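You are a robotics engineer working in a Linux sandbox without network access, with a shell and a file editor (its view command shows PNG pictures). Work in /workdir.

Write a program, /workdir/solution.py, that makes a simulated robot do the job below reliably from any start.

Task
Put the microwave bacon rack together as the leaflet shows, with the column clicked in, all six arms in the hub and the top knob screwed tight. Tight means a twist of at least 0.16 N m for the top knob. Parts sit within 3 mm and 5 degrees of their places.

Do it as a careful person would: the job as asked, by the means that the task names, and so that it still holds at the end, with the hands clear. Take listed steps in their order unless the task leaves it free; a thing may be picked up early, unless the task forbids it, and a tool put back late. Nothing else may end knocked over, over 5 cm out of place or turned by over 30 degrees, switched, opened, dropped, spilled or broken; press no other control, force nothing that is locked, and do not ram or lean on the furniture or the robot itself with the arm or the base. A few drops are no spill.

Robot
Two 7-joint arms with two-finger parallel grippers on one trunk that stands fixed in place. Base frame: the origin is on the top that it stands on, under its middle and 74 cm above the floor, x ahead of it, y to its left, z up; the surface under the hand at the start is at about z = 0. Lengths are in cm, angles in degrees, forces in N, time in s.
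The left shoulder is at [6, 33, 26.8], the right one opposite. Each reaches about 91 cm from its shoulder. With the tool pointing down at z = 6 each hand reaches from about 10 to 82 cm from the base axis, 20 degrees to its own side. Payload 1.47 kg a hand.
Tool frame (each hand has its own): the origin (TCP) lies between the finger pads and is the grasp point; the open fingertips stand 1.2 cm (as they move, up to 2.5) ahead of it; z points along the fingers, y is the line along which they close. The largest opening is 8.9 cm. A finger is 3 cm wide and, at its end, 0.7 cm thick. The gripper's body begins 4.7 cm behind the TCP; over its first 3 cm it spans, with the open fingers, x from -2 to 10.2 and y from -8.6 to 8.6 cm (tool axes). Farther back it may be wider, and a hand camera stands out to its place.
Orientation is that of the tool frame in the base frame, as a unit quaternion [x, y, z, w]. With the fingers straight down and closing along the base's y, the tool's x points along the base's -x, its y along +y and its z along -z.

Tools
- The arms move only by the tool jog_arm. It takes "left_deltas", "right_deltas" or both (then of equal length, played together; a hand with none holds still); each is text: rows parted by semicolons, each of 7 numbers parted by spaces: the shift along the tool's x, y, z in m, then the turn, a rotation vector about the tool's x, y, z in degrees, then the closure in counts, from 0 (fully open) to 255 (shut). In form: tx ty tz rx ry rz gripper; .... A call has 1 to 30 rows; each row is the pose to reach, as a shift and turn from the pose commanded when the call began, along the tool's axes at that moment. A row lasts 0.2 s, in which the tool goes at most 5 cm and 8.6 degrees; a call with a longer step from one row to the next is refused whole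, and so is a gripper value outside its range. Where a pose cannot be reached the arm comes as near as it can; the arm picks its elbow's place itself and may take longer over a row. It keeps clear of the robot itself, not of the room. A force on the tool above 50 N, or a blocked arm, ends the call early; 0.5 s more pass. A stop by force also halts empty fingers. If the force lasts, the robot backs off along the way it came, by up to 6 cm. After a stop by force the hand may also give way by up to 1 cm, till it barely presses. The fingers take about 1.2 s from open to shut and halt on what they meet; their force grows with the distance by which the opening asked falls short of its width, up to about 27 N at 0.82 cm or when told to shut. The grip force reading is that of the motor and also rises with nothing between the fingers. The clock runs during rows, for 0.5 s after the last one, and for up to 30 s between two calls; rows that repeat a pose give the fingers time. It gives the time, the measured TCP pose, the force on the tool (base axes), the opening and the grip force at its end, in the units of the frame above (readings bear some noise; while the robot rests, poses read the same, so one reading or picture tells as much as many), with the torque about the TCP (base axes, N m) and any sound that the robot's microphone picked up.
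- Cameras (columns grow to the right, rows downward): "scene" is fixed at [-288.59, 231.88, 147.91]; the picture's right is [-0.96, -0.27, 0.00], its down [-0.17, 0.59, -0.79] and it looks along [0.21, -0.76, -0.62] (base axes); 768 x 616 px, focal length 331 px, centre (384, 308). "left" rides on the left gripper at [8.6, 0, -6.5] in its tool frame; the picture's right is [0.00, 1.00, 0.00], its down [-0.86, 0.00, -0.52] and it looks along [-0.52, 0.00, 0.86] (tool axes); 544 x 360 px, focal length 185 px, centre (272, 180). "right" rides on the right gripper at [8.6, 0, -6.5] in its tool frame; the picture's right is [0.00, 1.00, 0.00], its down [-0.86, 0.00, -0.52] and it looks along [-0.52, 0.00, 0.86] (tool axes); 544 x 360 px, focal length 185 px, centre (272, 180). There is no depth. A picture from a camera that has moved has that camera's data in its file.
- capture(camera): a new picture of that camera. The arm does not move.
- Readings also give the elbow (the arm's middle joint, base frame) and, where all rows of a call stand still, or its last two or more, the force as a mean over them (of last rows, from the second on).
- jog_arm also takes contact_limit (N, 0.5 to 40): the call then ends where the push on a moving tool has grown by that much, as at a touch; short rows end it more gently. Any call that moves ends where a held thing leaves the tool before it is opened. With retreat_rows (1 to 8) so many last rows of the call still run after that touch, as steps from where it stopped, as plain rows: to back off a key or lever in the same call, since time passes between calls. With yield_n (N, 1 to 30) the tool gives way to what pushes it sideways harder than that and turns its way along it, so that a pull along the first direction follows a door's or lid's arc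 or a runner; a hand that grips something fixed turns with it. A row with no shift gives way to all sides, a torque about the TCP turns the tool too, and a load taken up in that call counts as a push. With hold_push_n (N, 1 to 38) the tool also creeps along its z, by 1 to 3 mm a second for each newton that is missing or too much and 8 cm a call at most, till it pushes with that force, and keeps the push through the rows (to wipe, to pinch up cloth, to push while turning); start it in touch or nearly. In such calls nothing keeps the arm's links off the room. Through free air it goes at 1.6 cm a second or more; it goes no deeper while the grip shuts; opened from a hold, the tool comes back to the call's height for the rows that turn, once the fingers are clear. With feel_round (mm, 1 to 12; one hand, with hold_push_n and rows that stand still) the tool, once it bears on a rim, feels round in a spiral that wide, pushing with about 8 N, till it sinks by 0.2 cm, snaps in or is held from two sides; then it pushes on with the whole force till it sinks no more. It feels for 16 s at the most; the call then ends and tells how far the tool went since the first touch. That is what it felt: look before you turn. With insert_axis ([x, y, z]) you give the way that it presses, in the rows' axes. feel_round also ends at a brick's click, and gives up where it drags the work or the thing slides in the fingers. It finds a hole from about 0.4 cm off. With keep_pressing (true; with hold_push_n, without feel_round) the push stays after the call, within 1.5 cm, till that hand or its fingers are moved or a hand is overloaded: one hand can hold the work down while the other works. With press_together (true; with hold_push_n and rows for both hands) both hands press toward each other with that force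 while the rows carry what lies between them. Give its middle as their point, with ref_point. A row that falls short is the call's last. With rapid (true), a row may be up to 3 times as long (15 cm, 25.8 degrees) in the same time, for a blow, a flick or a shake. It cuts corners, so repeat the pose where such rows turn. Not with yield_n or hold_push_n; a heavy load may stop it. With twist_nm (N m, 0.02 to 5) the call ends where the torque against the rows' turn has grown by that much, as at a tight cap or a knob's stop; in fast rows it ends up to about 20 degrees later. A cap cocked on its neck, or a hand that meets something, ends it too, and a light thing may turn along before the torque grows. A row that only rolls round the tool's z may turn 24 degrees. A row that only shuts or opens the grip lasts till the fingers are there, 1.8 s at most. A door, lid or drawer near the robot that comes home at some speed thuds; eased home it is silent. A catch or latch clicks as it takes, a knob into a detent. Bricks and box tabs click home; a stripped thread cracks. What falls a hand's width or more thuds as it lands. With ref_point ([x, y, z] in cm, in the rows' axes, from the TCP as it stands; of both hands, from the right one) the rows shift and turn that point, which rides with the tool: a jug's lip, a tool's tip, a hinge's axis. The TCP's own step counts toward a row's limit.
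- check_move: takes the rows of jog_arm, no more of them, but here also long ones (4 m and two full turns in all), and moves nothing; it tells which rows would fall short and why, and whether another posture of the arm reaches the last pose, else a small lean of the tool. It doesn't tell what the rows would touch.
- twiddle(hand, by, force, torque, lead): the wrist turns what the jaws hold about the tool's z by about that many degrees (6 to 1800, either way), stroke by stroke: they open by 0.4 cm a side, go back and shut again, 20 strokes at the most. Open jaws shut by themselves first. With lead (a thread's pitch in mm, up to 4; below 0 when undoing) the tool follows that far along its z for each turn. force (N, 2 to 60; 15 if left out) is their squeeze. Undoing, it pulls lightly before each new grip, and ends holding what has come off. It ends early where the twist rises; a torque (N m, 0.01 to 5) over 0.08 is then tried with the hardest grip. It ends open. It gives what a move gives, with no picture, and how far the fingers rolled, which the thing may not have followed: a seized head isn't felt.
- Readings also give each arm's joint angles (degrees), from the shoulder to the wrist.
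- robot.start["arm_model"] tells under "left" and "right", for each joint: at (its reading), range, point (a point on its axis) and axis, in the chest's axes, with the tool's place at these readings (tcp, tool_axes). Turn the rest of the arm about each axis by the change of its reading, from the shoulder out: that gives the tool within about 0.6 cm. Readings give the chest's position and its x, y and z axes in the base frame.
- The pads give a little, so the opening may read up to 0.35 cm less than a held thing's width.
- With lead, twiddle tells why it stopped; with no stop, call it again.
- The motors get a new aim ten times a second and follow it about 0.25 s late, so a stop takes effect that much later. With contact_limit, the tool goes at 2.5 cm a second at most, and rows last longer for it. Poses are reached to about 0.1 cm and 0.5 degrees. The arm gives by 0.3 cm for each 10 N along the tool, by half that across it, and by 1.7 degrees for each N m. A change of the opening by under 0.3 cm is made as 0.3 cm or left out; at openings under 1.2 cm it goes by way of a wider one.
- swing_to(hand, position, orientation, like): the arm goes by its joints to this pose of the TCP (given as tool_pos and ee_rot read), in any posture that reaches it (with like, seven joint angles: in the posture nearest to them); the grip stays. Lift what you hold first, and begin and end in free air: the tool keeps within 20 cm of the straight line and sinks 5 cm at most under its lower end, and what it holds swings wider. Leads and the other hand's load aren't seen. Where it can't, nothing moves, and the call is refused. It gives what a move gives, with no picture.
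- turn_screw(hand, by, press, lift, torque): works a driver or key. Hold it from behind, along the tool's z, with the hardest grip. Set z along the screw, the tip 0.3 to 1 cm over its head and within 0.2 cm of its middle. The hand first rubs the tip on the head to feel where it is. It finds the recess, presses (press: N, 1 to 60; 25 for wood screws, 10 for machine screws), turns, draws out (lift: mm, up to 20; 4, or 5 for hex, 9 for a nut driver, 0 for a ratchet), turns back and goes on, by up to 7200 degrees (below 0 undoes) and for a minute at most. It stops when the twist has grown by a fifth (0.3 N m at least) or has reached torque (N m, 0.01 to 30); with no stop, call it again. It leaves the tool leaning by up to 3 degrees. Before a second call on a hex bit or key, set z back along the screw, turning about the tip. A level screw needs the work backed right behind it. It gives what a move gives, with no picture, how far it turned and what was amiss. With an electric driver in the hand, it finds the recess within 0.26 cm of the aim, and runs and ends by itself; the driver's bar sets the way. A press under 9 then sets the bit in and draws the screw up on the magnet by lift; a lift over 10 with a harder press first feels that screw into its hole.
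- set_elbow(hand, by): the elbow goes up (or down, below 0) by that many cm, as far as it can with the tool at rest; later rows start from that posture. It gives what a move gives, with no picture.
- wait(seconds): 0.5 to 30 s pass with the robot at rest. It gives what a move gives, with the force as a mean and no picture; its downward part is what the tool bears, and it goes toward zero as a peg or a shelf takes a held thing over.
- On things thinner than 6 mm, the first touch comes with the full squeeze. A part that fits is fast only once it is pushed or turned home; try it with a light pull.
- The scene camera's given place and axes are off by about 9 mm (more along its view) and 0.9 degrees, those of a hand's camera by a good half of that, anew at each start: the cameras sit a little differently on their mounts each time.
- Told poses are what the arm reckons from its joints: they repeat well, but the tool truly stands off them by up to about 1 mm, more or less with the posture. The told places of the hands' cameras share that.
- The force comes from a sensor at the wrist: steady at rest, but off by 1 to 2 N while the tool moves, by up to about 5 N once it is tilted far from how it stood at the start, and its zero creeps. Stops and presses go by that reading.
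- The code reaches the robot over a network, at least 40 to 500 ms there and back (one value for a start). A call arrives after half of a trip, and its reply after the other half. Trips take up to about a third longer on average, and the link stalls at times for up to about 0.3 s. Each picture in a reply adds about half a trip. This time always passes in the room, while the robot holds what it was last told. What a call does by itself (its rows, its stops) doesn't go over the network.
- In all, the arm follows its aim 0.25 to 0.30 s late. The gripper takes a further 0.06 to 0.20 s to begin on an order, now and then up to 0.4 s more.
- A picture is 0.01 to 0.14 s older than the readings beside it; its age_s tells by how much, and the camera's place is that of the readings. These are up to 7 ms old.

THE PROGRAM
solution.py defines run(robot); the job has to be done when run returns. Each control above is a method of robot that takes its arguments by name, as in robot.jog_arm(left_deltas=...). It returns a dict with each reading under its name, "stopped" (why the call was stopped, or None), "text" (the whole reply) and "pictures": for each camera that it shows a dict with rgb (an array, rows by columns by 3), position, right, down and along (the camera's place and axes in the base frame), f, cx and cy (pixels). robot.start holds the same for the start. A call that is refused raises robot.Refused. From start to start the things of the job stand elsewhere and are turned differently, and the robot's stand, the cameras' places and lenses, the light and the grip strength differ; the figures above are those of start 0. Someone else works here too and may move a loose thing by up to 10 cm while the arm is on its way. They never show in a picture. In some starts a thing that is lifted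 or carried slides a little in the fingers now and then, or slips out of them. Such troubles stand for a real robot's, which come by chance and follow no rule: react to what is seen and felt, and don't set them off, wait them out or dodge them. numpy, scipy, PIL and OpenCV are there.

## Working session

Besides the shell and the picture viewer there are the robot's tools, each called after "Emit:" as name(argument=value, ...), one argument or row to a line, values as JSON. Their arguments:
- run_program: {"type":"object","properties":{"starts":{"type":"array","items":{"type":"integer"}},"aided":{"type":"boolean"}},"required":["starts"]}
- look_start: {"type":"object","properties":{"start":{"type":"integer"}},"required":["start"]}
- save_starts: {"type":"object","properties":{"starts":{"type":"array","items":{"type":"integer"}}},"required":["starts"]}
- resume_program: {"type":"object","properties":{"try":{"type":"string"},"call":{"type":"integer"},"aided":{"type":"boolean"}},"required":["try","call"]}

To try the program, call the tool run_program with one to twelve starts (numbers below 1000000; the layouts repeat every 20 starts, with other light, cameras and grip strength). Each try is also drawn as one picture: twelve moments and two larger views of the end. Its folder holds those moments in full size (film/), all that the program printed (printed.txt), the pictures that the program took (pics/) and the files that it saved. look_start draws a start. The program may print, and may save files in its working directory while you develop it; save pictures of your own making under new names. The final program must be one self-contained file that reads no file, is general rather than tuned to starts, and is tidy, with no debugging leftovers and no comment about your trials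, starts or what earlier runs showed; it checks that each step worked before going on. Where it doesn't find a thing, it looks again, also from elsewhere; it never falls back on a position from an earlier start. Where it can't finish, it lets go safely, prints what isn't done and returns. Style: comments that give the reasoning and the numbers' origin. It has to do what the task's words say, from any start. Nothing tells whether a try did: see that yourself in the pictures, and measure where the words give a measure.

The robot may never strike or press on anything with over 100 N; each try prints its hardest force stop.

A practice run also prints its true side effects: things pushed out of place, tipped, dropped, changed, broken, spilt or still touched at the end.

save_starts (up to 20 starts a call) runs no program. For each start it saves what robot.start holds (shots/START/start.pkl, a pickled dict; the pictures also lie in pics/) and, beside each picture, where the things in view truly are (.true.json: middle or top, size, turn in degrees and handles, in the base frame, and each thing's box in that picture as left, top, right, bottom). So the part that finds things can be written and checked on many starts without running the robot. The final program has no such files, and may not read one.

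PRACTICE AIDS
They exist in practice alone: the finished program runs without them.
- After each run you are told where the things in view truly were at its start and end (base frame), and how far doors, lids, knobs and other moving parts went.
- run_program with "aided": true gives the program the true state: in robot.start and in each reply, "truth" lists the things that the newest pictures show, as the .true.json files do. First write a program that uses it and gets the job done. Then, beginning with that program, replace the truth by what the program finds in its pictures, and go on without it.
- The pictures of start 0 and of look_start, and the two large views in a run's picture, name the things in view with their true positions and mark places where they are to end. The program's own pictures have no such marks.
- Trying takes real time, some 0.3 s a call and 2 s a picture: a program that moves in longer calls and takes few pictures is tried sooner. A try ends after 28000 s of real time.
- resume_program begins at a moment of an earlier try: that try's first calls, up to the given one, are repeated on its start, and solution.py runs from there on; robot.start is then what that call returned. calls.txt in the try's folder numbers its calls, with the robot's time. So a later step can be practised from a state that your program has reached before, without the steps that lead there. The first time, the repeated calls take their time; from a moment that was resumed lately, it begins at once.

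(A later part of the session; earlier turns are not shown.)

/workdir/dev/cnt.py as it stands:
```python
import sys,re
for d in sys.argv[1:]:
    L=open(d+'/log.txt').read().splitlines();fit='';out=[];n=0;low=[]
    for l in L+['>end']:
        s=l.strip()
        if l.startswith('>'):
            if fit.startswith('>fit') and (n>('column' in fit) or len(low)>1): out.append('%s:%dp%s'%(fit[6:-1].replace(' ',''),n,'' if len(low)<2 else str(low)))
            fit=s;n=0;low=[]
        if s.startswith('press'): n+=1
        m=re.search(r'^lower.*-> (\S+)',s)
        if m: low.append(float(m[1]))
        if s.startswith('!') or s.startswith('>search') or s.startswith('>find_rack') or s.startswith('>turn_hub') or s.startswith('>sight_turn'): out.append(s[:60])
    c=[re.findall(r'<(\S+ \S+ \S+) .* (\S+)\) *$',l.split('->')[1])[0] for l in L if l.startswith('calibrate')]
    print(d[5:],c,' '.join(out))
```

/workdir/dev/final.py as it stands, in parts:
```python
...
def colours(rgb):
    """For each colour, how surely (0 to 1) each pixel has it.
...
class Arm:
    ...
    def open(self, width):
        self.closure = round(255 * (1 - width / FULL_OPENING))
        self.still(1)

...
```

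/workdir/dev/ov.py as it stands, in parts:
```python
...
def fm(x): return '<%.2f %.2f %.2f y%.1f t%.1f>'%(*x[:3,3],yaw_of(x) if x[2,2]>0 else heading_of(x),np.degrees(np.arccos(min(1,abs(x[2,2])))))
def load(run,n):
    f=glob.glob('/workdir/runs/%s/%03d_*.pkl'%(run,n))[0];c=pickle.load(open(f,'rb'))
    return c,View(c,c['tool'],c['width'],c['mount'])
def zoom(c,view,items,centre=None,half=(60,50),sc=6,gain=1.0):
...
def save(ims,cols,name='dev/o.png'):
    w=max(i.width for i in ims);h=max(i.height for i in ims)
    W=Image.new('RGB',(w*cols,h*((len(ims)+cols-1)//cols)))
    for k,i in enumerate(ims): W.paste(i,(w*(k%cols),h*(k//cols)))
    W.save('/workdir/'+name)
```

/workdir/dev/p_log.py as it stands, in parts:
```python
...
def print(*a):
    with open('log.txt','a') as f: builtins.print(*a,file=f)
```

```bash
cd /workdir; python dev/cnt.py runs/027_start* | cut -c1-420; echo; tail -32 runs/027_start56/log.txt | cut -c1-170; tail -8 runs/027_start56/calls.txt
```

```text
027_start43 [('-0.44 -0.33 -1.38', '0.46')] hub:1p arm3:3p !fit Trouble('the arm does not go home') arm5:20p[1.42, 1.39, 1.37, 1.41, 1.38, 1.36, 1.37, 1.46, 1.42]
027_start50 [('-0.21 0.57 0.32', '0.64')] arm4:1p >turn_hub (<18.73 21.86 14.26 y172.3 t3.0>)
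027_start51 [('0.11 -0.43 0.51', '0.82')] 
027_start52 [('-0.26 -0.23 0.70', '0.84')] arm5:1p[1.56, 0.02] >turn_hub (<19.29 20.59 14.26 y159.5 t3.0>)
027_start53 [('0.08 -0.06 -0.51', '0.81')] >turn_hub (<33.29 21.93 14.26 y151.7 t3.0>)
027_start54 [('-0.44 0.28 1.42', '0.55')] arm5:2p >turn_hub (<24.98 20.90 14.26 y160.5 t3.0>)
027_start55 [('-0.18 -0.33 -0.40', '0.89')] arm1:1p
027_start56 [('0.15 -0.56 -0.04', '0.92')] !take Lost('the arm is no longer at [47.7 14.2]') >search (arm 6) !take Lost('the arm is no longer at [47.6 13.9]') >search (arm 6) arm4:2p[1.46, -0.08] !take Lost('the arm is no longer at [47.7 14.4]') >search (arm 6) !take Lost('the arm is no longer at [47.7 14.1]') >search (arm 6) !take Refused('it found no way there; nothing moved') !fit Refused('it found no way there; n
027_start57 [('-0.18 0.51 -0.37', '0.86')] !line_up Lost('the hub has left the fingers') !inspect Lost('the hub is not in its place') >search (hub 1)
027_start58 [('0.34 -0.16 -0.34', '0.79')] arm1:2p[1.59, 0.09] >find_rack_again () >search (dish) >find_rack_again () >search (dish) >find_rack_again () >search (dish) !line_up Trouble('the rack is not to be made out') !fit Trouble('the rack is not to be made out')
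027_start59 [('0.10 -0.22 -0.05', '0.86')] grate:1p arm2:7p[-0.02, 1.61, 1.59, 0.06] !line_up Lost('the shield has left the fingers') !inspect Lost('the shield is not in its place') >search (shield 1)
027_start60 [('-0.10 -0.08 -0.70', '0.79')] column:2p !take Lost('the hub is no longer at [29.8 42.9]') >search (hub 1) hub:1p arm1:1p arm4:4p[1.71, 1.7, 0.15] >turn_hub (<29.07 26.47 14.26 y142.2 t3.0>)

  measure <33.93 -14.91 0.45 y-84.6 t0.0> moved 0.04 0.0 fit 0.94
 take (arm <33.84 -14.70 0.45 y-85.4 t0.0>)  -> None <33.76 -13.49 4.87 y-84.6 t0.4> F[0.3 0.6 0.7] T-0.01 w1.00 
  pic 70
  in_hand (arm <-1.49 0.01 4.47 y0.0 t0.4>)  -> <-1.49 0.01 4.51 y0.0 t0.4> 
  measure <26.82 24.98 0.00 y-22.4 t0.0> moved 0.09 0.0 fit 0.82
  pic 71
  in_hand (arm <-1.49 0.01 4.47 y0.0 t0.4>)  -> <-1.49 0.01 4.51 y0.0 t0.4> 
  measure <26.80 24.98 0.00 y-22.4 t0.0> moved 0.03 -0.1 fit 0.79
 line_up (arm 2)  -> <26.29 28.35 18.95 y99.2 t0.4> <26.30 28.42 22.25 y99.4 t0.3> F[0.1 0.5 0. ] T-0.02 w1.00 
 lower (<26.29 28.35 18.95 y99.2 t0.4>)  -> -0.13 <26.32 28.41 18.82 y99.4 t0.3> F[0.  0.7 1. ] T-0.02 w1.00 STOP
  pic 72
  measure <26.79 24.96 0.00 y-23.5 t0.0> moved 0.02 -1.2 fit 0.81
 inspect (arm 2)  -> (<26.11 29.82 14.24 y98.0 t3.0> -0.02) twist 0.4
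>fit (arm 5)
  pic 73
  measure <47.43 17.44 0.00 y84.5 t0.0> moved 3.32 0.4 fit 0.86
 !take Lost('the arm is no longer at [47.7 14.1]')
 >search (arm 6)
  pic 74
  pic 75
  pic 76
  find (() arm 6)  -> () 
  pic 77
  pic 78
  pic 79
  pic 80
  pic 81
  find (() arm 6)  -> (<10.53 35.63 0.00 y-38.0 t0.0>) 
 !take Refused('it found no way there; nothing moved')
!fit Refused('it found no way there; nothing moved')
>withdraw ()
VERDICT gra 0.14/0.0/t0 col 0.00/0.0/t0 hub 0.00/0.0/t0 shi 26.72/-15.1/t0 | 6 arms off 39.69 tilt 3 | hub yaw [1.0]
335 464.1 s capture
336 467.1 s swing_to
337 468.1 s jog_arm
338 468.1 s capture
339 471.4 s swing_to
340 472.4 s jog_arm
341 472.5 s capture
342 476.0 s swing_to
```

```bash
cd /workdir; awk '/^>fit \(arm 1\)/{p=1} p' runs/027_start58/log.txt | head -75 | cut -c1-170
```

```text
>fit (arm 1)
  pic 41
  measure <42.18 -19.93 0.45 y-99.3 t0.0> moved 0.01 -0.2 fit 0.96
  pic 42
  measure <42.20 -19.86 0.45 y-98.9 t0.0> moved 0.08 0.4 fit 0.92
  pic 43
  measure <42.25 -19.93 0.45 y-99.1 t0.0> moved 0.08 -0.0 fit 0.81
 take (arm <42.17 -19.92 0.45 y-99.1 t0.0>)  -> None <42.47 -18.48 4.81 y-99.1 t0.4> F[-0.6 -0.5 -0.4] T0.01 w0.99 
  pic 44
  in_hand (arm <-1.42 -0.02 4.34 y0.0 t0.4>)  -> <-1.39 -0.02 4.30 y0.0 t0.8> 
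  measure <30.63 24.56 0.00 y4.3 t0.0> moved 0.09 0.0 fit 0.81
  pic 45
  in_hand (arm <-1.42 -0.02 4.34 y0.0 t0.4>)  -> <-1.39 -0.02 4.30 y0.0 t0.8> 
  measure <30.63 24.56 0.00 y4.1 t0.0> moved 0.00 -0.1 fit 0.77
 line_up (arm 1)  -> <32.10 27.67 18.71 y65.0 t0.8> <32.11 27.62 21.95 y64.7 t1.0> F[-0.5 -0.4 -0.3] T0.01 w0.99 
  press (6.00 4)  -> None <32.19 27.65 20.32 y64.7 t1.0> F[-1.3  1.4  5.7] T-0.01 w0.99 
  press (6.00 4)  -> None <32.17 27.75 20.30 y64.7 t1.0> F[-0.4 -0.8  5.6] T0.02 w0.99 
 lower (<32.10 27.67 18.71 y65.0 t0.8>)  -> 1.59 <32.17 27.75 20.30 y64.7 t1.0> F[-0.4 -0.8  5.6] T0.02 w0.99 
  pic 46
  in_hand (arm <-1.42 -0.02 4.34 y0.0 t0.4>)  -> <-1.39 -0.02 4.30 y0.0 t0.8> 
  measure <30.56 24.49 0.00 y4.5 t0.0> moved 0.10 0.3 fit 0.82
  pic 47
  in_hand (arm <-1.42 -0.02 4.34 y0.0 t0.4>)  -> <-1.39 -0.02 4.30 y0.0 t0.8> 
  measure <30.56 24.50 0.00 y4.2 t0.0> moved 0.00 -0.0 fit 0.79
 line_up (arm 1)  -> <32.01 27.62 18.71 y65.2 t0.8> <32.02 27.62 22.02 y65.7 t0.7> F[-0.5 -0.2 -0.3] T0.01 w0.99 
 lower (<32.01 27.62 18.71 y65.2 t0.8>)  -> 0.09 <32.06 27.54 18.80 y65.6 t0.7> F[-0.9 -0.4  0.7] T0.00 w0.99 STOP
  pic 48
  measure <30.57 24.57 0.00 y4.1 t0.0> moved 0.07 -0.2 fit 0.82
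 inspect (arm 1)  -> (<32.64 29.03 14.18 y65.0 t3.0> -0.07) twist 0.8
>fit (arm 4)
  pic 49
  measure <26.32 -18.01 0.45 y-98.9 t0.0> moved 0.69 0.8 fit 0.90
  pic 50
  measure <26.38 -17.36 0.45 y-99.1 t0.0> moved 0.65 -0.3 fit 0.98
  pic 51
  measure <26.39 -17.43 0.45 y-99.2 t0.0> moved 0.08 -0.1 fit 1.00
  pic 52
  measure <26.32 -17.42 0.45 y-99.5 t0.0> moved 0.07 0.0 fit 0.88
 take (arm <26.41 -17.33 0.45 y-99.7 t0.0>)  -> None <26.57 -16.00 4.85 y-99.5 t0.3> F[-0.7 -0.5 -0.5] T0.01 w0.99 
  pic 53
  in_hand (arm <-1.50 0.01 4.46 y0.0 t0.3>)  -> <-1.50 0.01 4.50 y0.0 t0.3> 
  measure <30.57 24.53 0.00 y4.2 t0.0> moved 0.04 -0.1 fit 0.86
  pic 54
  in_hand (arm <-1.50 0.01 4.46 y0.0 t0.3>)  -> <-1.50 0.01 4.50 y0.0 t0.3> 
  measure <30.56 24.54 0.00 y4.1 t0.0> moved 0.02 -0.1 fit 0.77
 line_up (arm 4)  -> <29.13 21.47 18.93 y-115.2 t0.3> <29.12 21.49 22.25 y-115.0 t0.3> F[-0.4 -0.8 -0.1] T0.01 w0.99 
 lower (<29.13 21.47 18.93 y-115.2 t0.3>)  -> -0.11 <29.13 21.37 18.82 y-115.0 t0.3> F[-0.7 -0.4  1.1] T0.01 w0.99 STOP
  pic 55
  measure <30.56 24.53 0.00 y4.5 t0.0> moved 0.01 0.2 fit 0.84
 inspect (arm 4)  -> (<28.41 20.07 14.59 y-114.9 t3.0> 0.33) twist 0.8
  pic 56
  measure <28.50 20.28 14.60 y-114.8 t3.0> moved 0.23 0.2 fit 0.82
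  pic 57
  measure <28.42 20.61 14.61 y-114.5 t3.0> moved 0.34 0.0 fit 0.39
 take (arm <28.41 20.07 14.59 y-114.9 t3.0>)  -> None <29.01 21.42 19.06 y-114.5 t0.3> F[-0.5 -0.8 -0.2] T0.00 w0.99 
  pic 58
  in_hand (arm <-1.27 -0.18 4.63 y0.0 t3.0>)  -> <-1.30 -0.18 4.70 y0.0 t2.2> 
  measure <28.32 24.13 0.00 y3.1 t0.0> moved 2.28 -1.2 fit 0.33
  >find_rack_again ()
   >search (dish)
    pic 59
    pic 60
    pic 61
    find (() dish 1)  -> (<30.50 24.54 0.00 y8.7 t0.0>) 
    pic 62
    measure <30.63 24.52 0.00 y4.2 t0.0> moved 0.14 -0.0 fit 0.74
    measure <30.59 24.50 0.00 y94.0 t0.0> moved 0.05 89.8 fit 0.48
    pic 63
    measure <30.50 24.60 0.00 y4.2 t0.0> moved 0.06 -0.0 fit 0.76
    measure <30.52 24.59 0.00 y64.2 t0.0> moved 0.02 60.0 fit 0.49
    pic 64
    measure <30.53 24.54 0.00 y4.2 t0.0> moved 0.03 -0.0 fit 0.71
    measure <30.52 24.63 0.00 y-115.8 t0.0> moved 0.08 -120.0 fit 0.48
   sight_turn ()  -> None <30.50 24.54 0.00 y94.0 t0.0>
  pic 65
```

```bash
cd /workdir; export OMP_NUM_THREADS=1 OPENBLAS_NUM_THREADS=1; cat > dev/s11.py <<'E'
exec(open('/workdir/dev/ov.py').read())
ims=[]
for n in (48,55,56):
    c,v=load('027_start58',n)
    print(n,[(x['centre'],x['yaw'],x['tilt']) for x in c['truth'] if x['name'] in('rack arm','rack hub') and x['centre'][2]>10])
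    ims.append(zoom(c,v,[],centre=(272,150),half=(75,90),sc=4))
c,v=load('027_start58',54);print([(x['centre'],x['yaw'],x['tilt']) for x in c['truth'] if x['name'] in('rack arm','rack hub') and x['centre'][2]>10])
save(ims,3)
E
python dev/s11.py; sed -n 9,16p runs/027_start56/log.txt | cut -c1-250;  awk '/^>fit \(arm 5\)/{p=1} p' runs/027_start43/log.txt | head -36 | cut -c1-170
```

```text
48 [([30.6, 24.5, 15.8], -115.0, 0), ([32.7, 29.0, 16.0], 65.0, 3), ([35.5, 25.0, 16.0], 5.0, 3), ([25.7, 24.1, 16.0], -175.0, 3)]
55 [([30.6, 24.5, 15.8], -115.0, 0), ([32.7, 29.0, 16.0], 65.0, 3), ([35.5, 25.0, 16.0], 5.0, 3), ([25.7, 24.1, 16.0], -175.0, 3), ([28.5, 20.1, 16.0], -115.0, 3)]
56 [([30.6, 24.5, 15.8], -115.0, 0), ([32.7, 29.0, 16.0], 65.0, 3), ([35.5, 25.0, 16.0], 5.0, 3), ([25.7, 24.1, 16.0], -175.0, 3), ([28.5, 20.1, 16.0], -115.0, 3)]
[([30.6, 24.5, 15.8], -115.0, 0), ([32.7, 29.0, 16.0], 65.0, 3), ([35.5, 25.0, 16.0], 5.0, 3), ([25.7, 24.1, 16.0], -175.0, 3), ([28.6, 20.1, 20.4], -115.0, 0)]
calibrate (() <26.00 25.00 0.00 y0.0 t0.0>)  -> (<0.15 -0.56 -0.04 y-0.3 t0.4> <26.80 24.95 0.00 y-22.4 t0.0> 0.92) 
find (() grate 1)  -> (<36.10 58.75 0.45 y-0.0 t0.0>) 
find (() column 1)  -> (<40.97 43.93 0.45 y-28.3 t0.0>) 
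find (() hub 1)  -> (<30.50 44.69 0.45 y-29.8 t0.0>) 
find (() arm 6)  -> (<25.92 -15.45 0.45 y-85.8 t0.0> <29.90 -15.10 0.45 y-85.8 t0.0> <21.94 -15.79 0.45 y-85.5 t0.0> <47.71 14.19 0.00 y84.2 t0.0> <10.04 -34.31 0.45 y60.8 t0.0>) 
find (() shield 1)  -> (<30.67 -0.70 0.45 y0.0 t0.0>) 
find (() knob 1)  -> (<23.36 51.47 0.45 y0.0 t0.0>) 
>fit (grate)
>fit (arm 5)
  pic 59
  measure <18.30 -20.15 0.45 y98.3 t0.0> moved 1.01 4.2 fit 0.91
  pic 60
  measure <18.44 -19.96 0.45 y98.6 t0.0> moved 0.24 0.3 fit 0.77
  pic 61
  measure <18.50 -19.81 0.45 y98.6 t0.0> moved 0.17 0.0 fit 0.58
 take (arm <17.93 -21.09 0.45 y94.1 t0.0>)  -> None <18.67 -21.40 4.87 y98.6 t0.5> F[ 0.1 -0.2  0.3] T0.00 w1.00 
  pic 62
  in_hand (arm <-1.42 -0.06 4.44 y0.0 t0.5>)  -> <-1.46 -0.06 4.31 y0.0 t0.6> 
  measure <31.40 20.27 0.00 y-22.8 t0.0> moved 0.16 0.0 fit 0.85
  pic 63
  in_hand (arm <-1.42 -0.06 4.44 y0.0 t0.5>)  -> <-1.42 -0.06 4.34 y0.0 t0.5> 
  measure <31.41 20.36 0.00 y-22.8 t0.0> moved 0.09 -0.0 fit 0.76
 line_up (arm 5)  -> <31.89 16.96 18.75 y-83.1 t0.5> <31.89 16.98 22.07 y-83.4 t0.4> F[ 0.  -0.3  0.4] T0.01 w1.00 
  press (6.00 4)  -> None <31.96 16.91 20.17 y-83.3 t0.1> F[-0.1 -0.7  5.2] T0.01 w1.00 
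 lower (<31.89 16.96 18.75 y-83.1 t0.5>)  -> 1.42 <31.96 16.91 20.17 y-83.3 t0.1> F[-0.1 -0.7  5.2] T0.01 w1.00 
  pic 64
  in_hand (arm <-1.42 -0.06 4.44 y0.0 t0.5>)  -> <-1.46 -0.06 4.31 y0.0 t0.6> 
  measure <31.39 20.27 0.00 y-22.8 t0.0> moved 0.09 -0.0 fit 0.87
  pic 65
  in_hand (arm <-1.42 -0.06 4.44 y0.0 t0.5>)  -> <-1.47 -0.06 4.31 y0.0 t0.8> 
  measure <31.41 20.37 0.00 y-22.8 t0.0> moved 0.10 0.1 fit 0.78
 line_up (arm 5)  -> <31.89 16.93 18.75 y-83.1 t0.8> <31.84 16.96 22.01 y-82.8 t0.7> F[ 0.  -0.2  0.2] T-0.01 w1.00 
  press (6.00 4)  -> None <31.95 16.92 20.15 y-82.8 t0.7> F[-0.8 -1.   6.4] T0.02 w1.00 
  press (6.00 4)  -> None <31.87 16.84 20.14 y-82.7 t0.8> F[-0.7 -0.7  5.9] T0.02 w1.00 
 lower (<31.89 16.93 18.75 y-83.1 t0.8>)  -> 1.39 <31.87 16.84 20.14 y-82.7 t0.8> F[-0.7 -0.7  5.9] T0.02 w1.00 
   TEXT the left tool went since the first touch: [0.02, -0.26, -0.02]
 press (8 5) {'feel_round': 3} -> None <31.90 16.59 20.12 y-83.5 t0.9> F[1.3 0.  7.3] T-0.03 w1.00 
  press (6.00 4)  -> None <31.80 16.60 20.12 y-82.7 t0.6> F[-0.1 -0.7  5.7] T0.00 w1.00 
 lower (<31.89 16.93 18.75 y-83.1 t0.8>)  -> 1.37 <31.80 16.60 20.12 y-82.7 t0.6> F[-0.1 -0.7  5.7] T0.00 w1.00 
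  pic 66
  in_hand (arm <-1.42 -0.06 4.44 y0.0 t0.5>)  -> <-1.47 -0.06 4.31 y0.0 t0.8> 
  measure <31.39 20.28 0.00 y-23.6 t0.0> moved 0.09 -0.7 fit 0.85
  pic 67
  in_hand (arm <-1.42 -0.06 4.44 y0.0 t0.5>)  -> <-1.46 -0.06 4.31 y0.0 t0.6> 
```

View /workdir/dev/o.png

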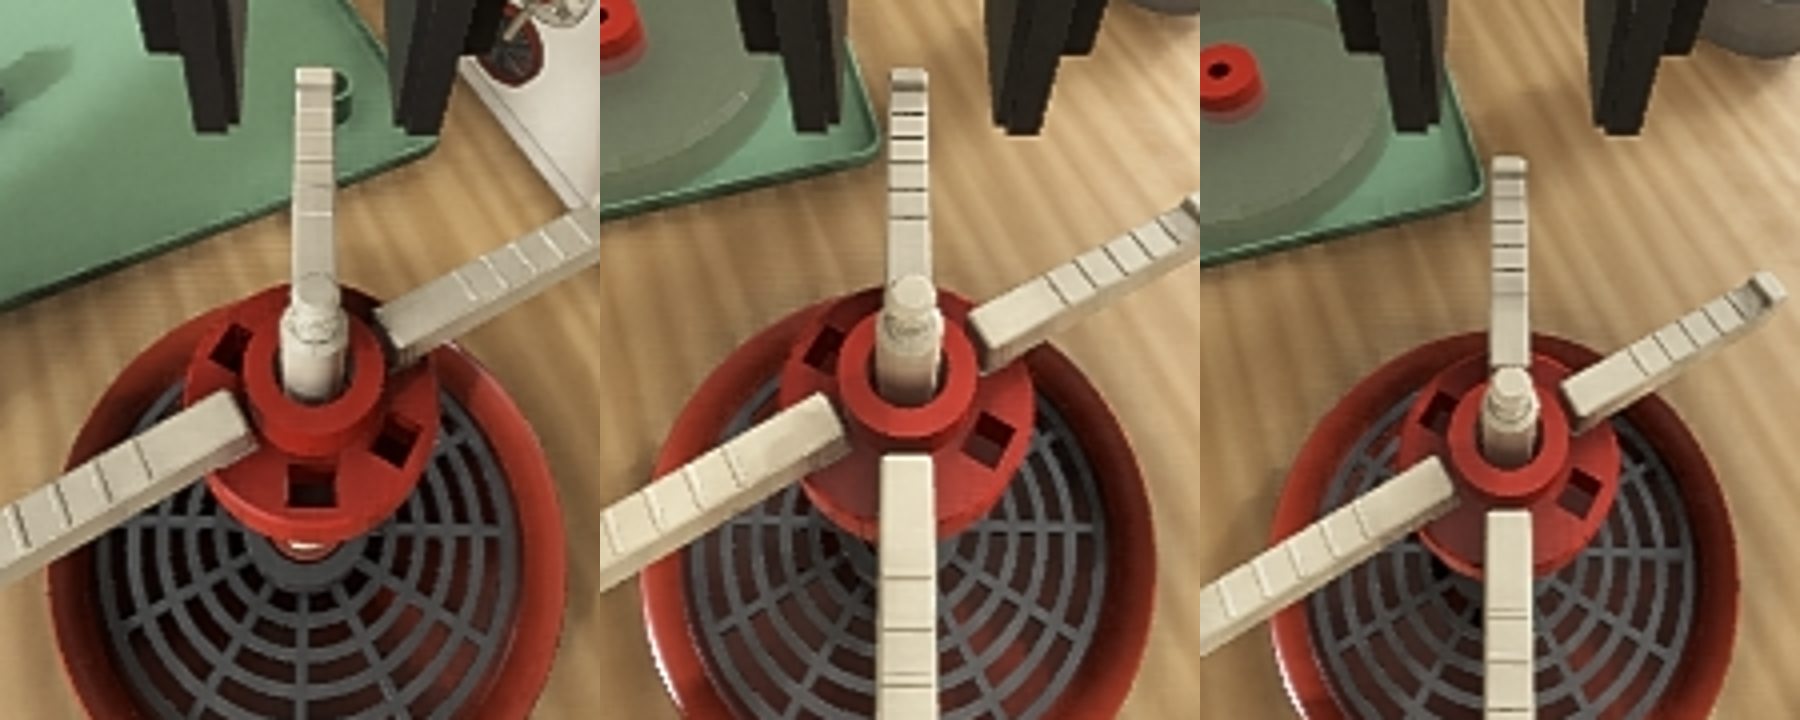

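```bash
cd /workdir; export OMP_NUM_THREADS=1 OPENBLAS_NUM_THREADS=1; cat > dev/s12.py <<'E'
exec(open('/workdir/dev/ov.py').read())
import os
ims=[]
for n in (2,76,79):
    c,v=load('027_start56',n)
    ims.append(Image.fromarray(c['rgb']).rotate(180))
    m=np.dstack([v.colours['cream'],v.colours['tray'],v.colours['dome']+v.colours['grey']])
    ims.append(Image.fromarray((255*m.clip(0,1)).astype(np.uint8)).rotate(180))
save([i.resize((816,540)) for i in ims],2)
for run,name in (('027_start56','splatter shield'),('027_start60','rack hub'),('027_start57','rack hub'),('027_start59','splatter shield')):
    last=None
    for f in sorted(glob.glob('/workdir/runs/%s/*.pkl'%run)):
        c=pickle.load(open(f,'rb'));t=[x['centre']+[x['tilt']] for x in c['truth'] if x['name']==name]
        if t and t!=last and t[0][2]<5: print(run,os.path.basename(f),t,fm(c['tool']));last=t
E
python dev/s12.py; grep -A8 '>fit (hub)' runs/027_start60/log.txt | cut -c1-150;  grep -h -B3 -A1 'left the fingers' runs/027_start5[79]/log.txt | cut -c1-150
```

```text
027_start56 000_survey.pkl [[30.7, -0.8, 2.5, 0]] <33.01 20.00 29.97 y-179.9 t0.1>
027_start56 030_take.pkl [[27.9, -1.8, 2.5, 0]] <25.80 -14.06 9.80 y-84.8 t0.3>
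027_start60 000_survey.pkl [[29.8, 42.9, 2.2, 0]] <32.98 20.02 30.01 y179.9 t0.4>
027_start60 024_take.pkl [[33.0, 48.1, 2.2, 0]] <29.71 42.84 10.18 y-157.5 t0.5>
027_start60 025_survey.pkl [[34.3, 50.4, 2.2, 0]] <33.01 20.05 30.00 y-179.7 t0.1>
027_start60 030_take.pkl [[34.4, 50.4, 2.2, 0]] <34.33 50.38 5.19 y-148.3 t0.0>
027_start57 000_survey.pkl [[25.6, 33.4, 2.2, 0]] <33.01 19.98 30.01 y-179.7 t0.2>
027_start57 020_look_past.pkl [[25.5, 33.4, 2.2, 0]] <22.83 13.50 28.00 y108.4 t0.3>
027_start57 025_take.pkl [[25.5, 33.3, 2.2, 0]] <25.88 33.34 5.44 y-178.9 t9.1>
027_start57 026_inspect.pkl [[25.3, 33.8, 2.2, 0]] <22.99 13.20 30.04 y105.1 t9.1>
027_start59 000_survey.pkl [[26.6, -5.3, 2.5, 0]] <33.01 20.02 29.95 y-180.0 t0.0>
027_start59 075_take.pkl [[26.7, -5.2, 2.5, 0]] <26.70 -5.29 5.90 y118.4 t0.3>
027_start59 076_inspect.pkl [[26.3, -5.2, 2.5, 0]] <22.39 18.05 29.97 y137.8 t0.5>
027_start59 082_take.pkl [[26.2, -5.2, 2.5, 0]] <26.19 -5.14 5.87 y118.0 t0.3>
>fit (hub)
  pic 23
  measure <29.80 42.91 0.45 y32.1 t0.0> moved 0.01 0.4 fit 0.77
  pic 24
  measure <31.19 47.15 0.45 y59.5 t0.0> moved 4.46 27.5 fit 0.16
 !take Lost('the hub is no longer at [29.8 42.9]')
 >search (hub 1)
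  pic 25
  pic 26
  measure <25.50 33.34 0.45 y-25.6 t0.0> moved 0.03 -0.1 fit 0.67
 take (hub <25.51 33.39 0.45 y-25.7 t0.0>)  -> None <25.88 33.34 5.44 y-178.9 t9.1> F[ 0.1 -0.4  0.1] T-0.01 w2.80 
   TEXT stopped in row 7 (left hand): the held thing left the tool; the commanded pose is now the measured one
 !line_up Lost('the hub has left the fingers')
  pic 26
--
  measure <26.71 -5.25 0.45 y0.0 t0.0> moved 0.08 0.0 fit 0.97
 take (shield <26.65 -5.25 0.45 y0.0 t0.0>)  -> None <26.70 -5.29 5.90 y118.4 t0.3> F[-0.1  0.6  0.7] T0.05 w4.00 
   TEXT stopped in row 6 (left hand): the held thing left the tool; the commanded pose is now the measured one
 !line_up Lost('the shield has left the fingers')
  pic 76
```

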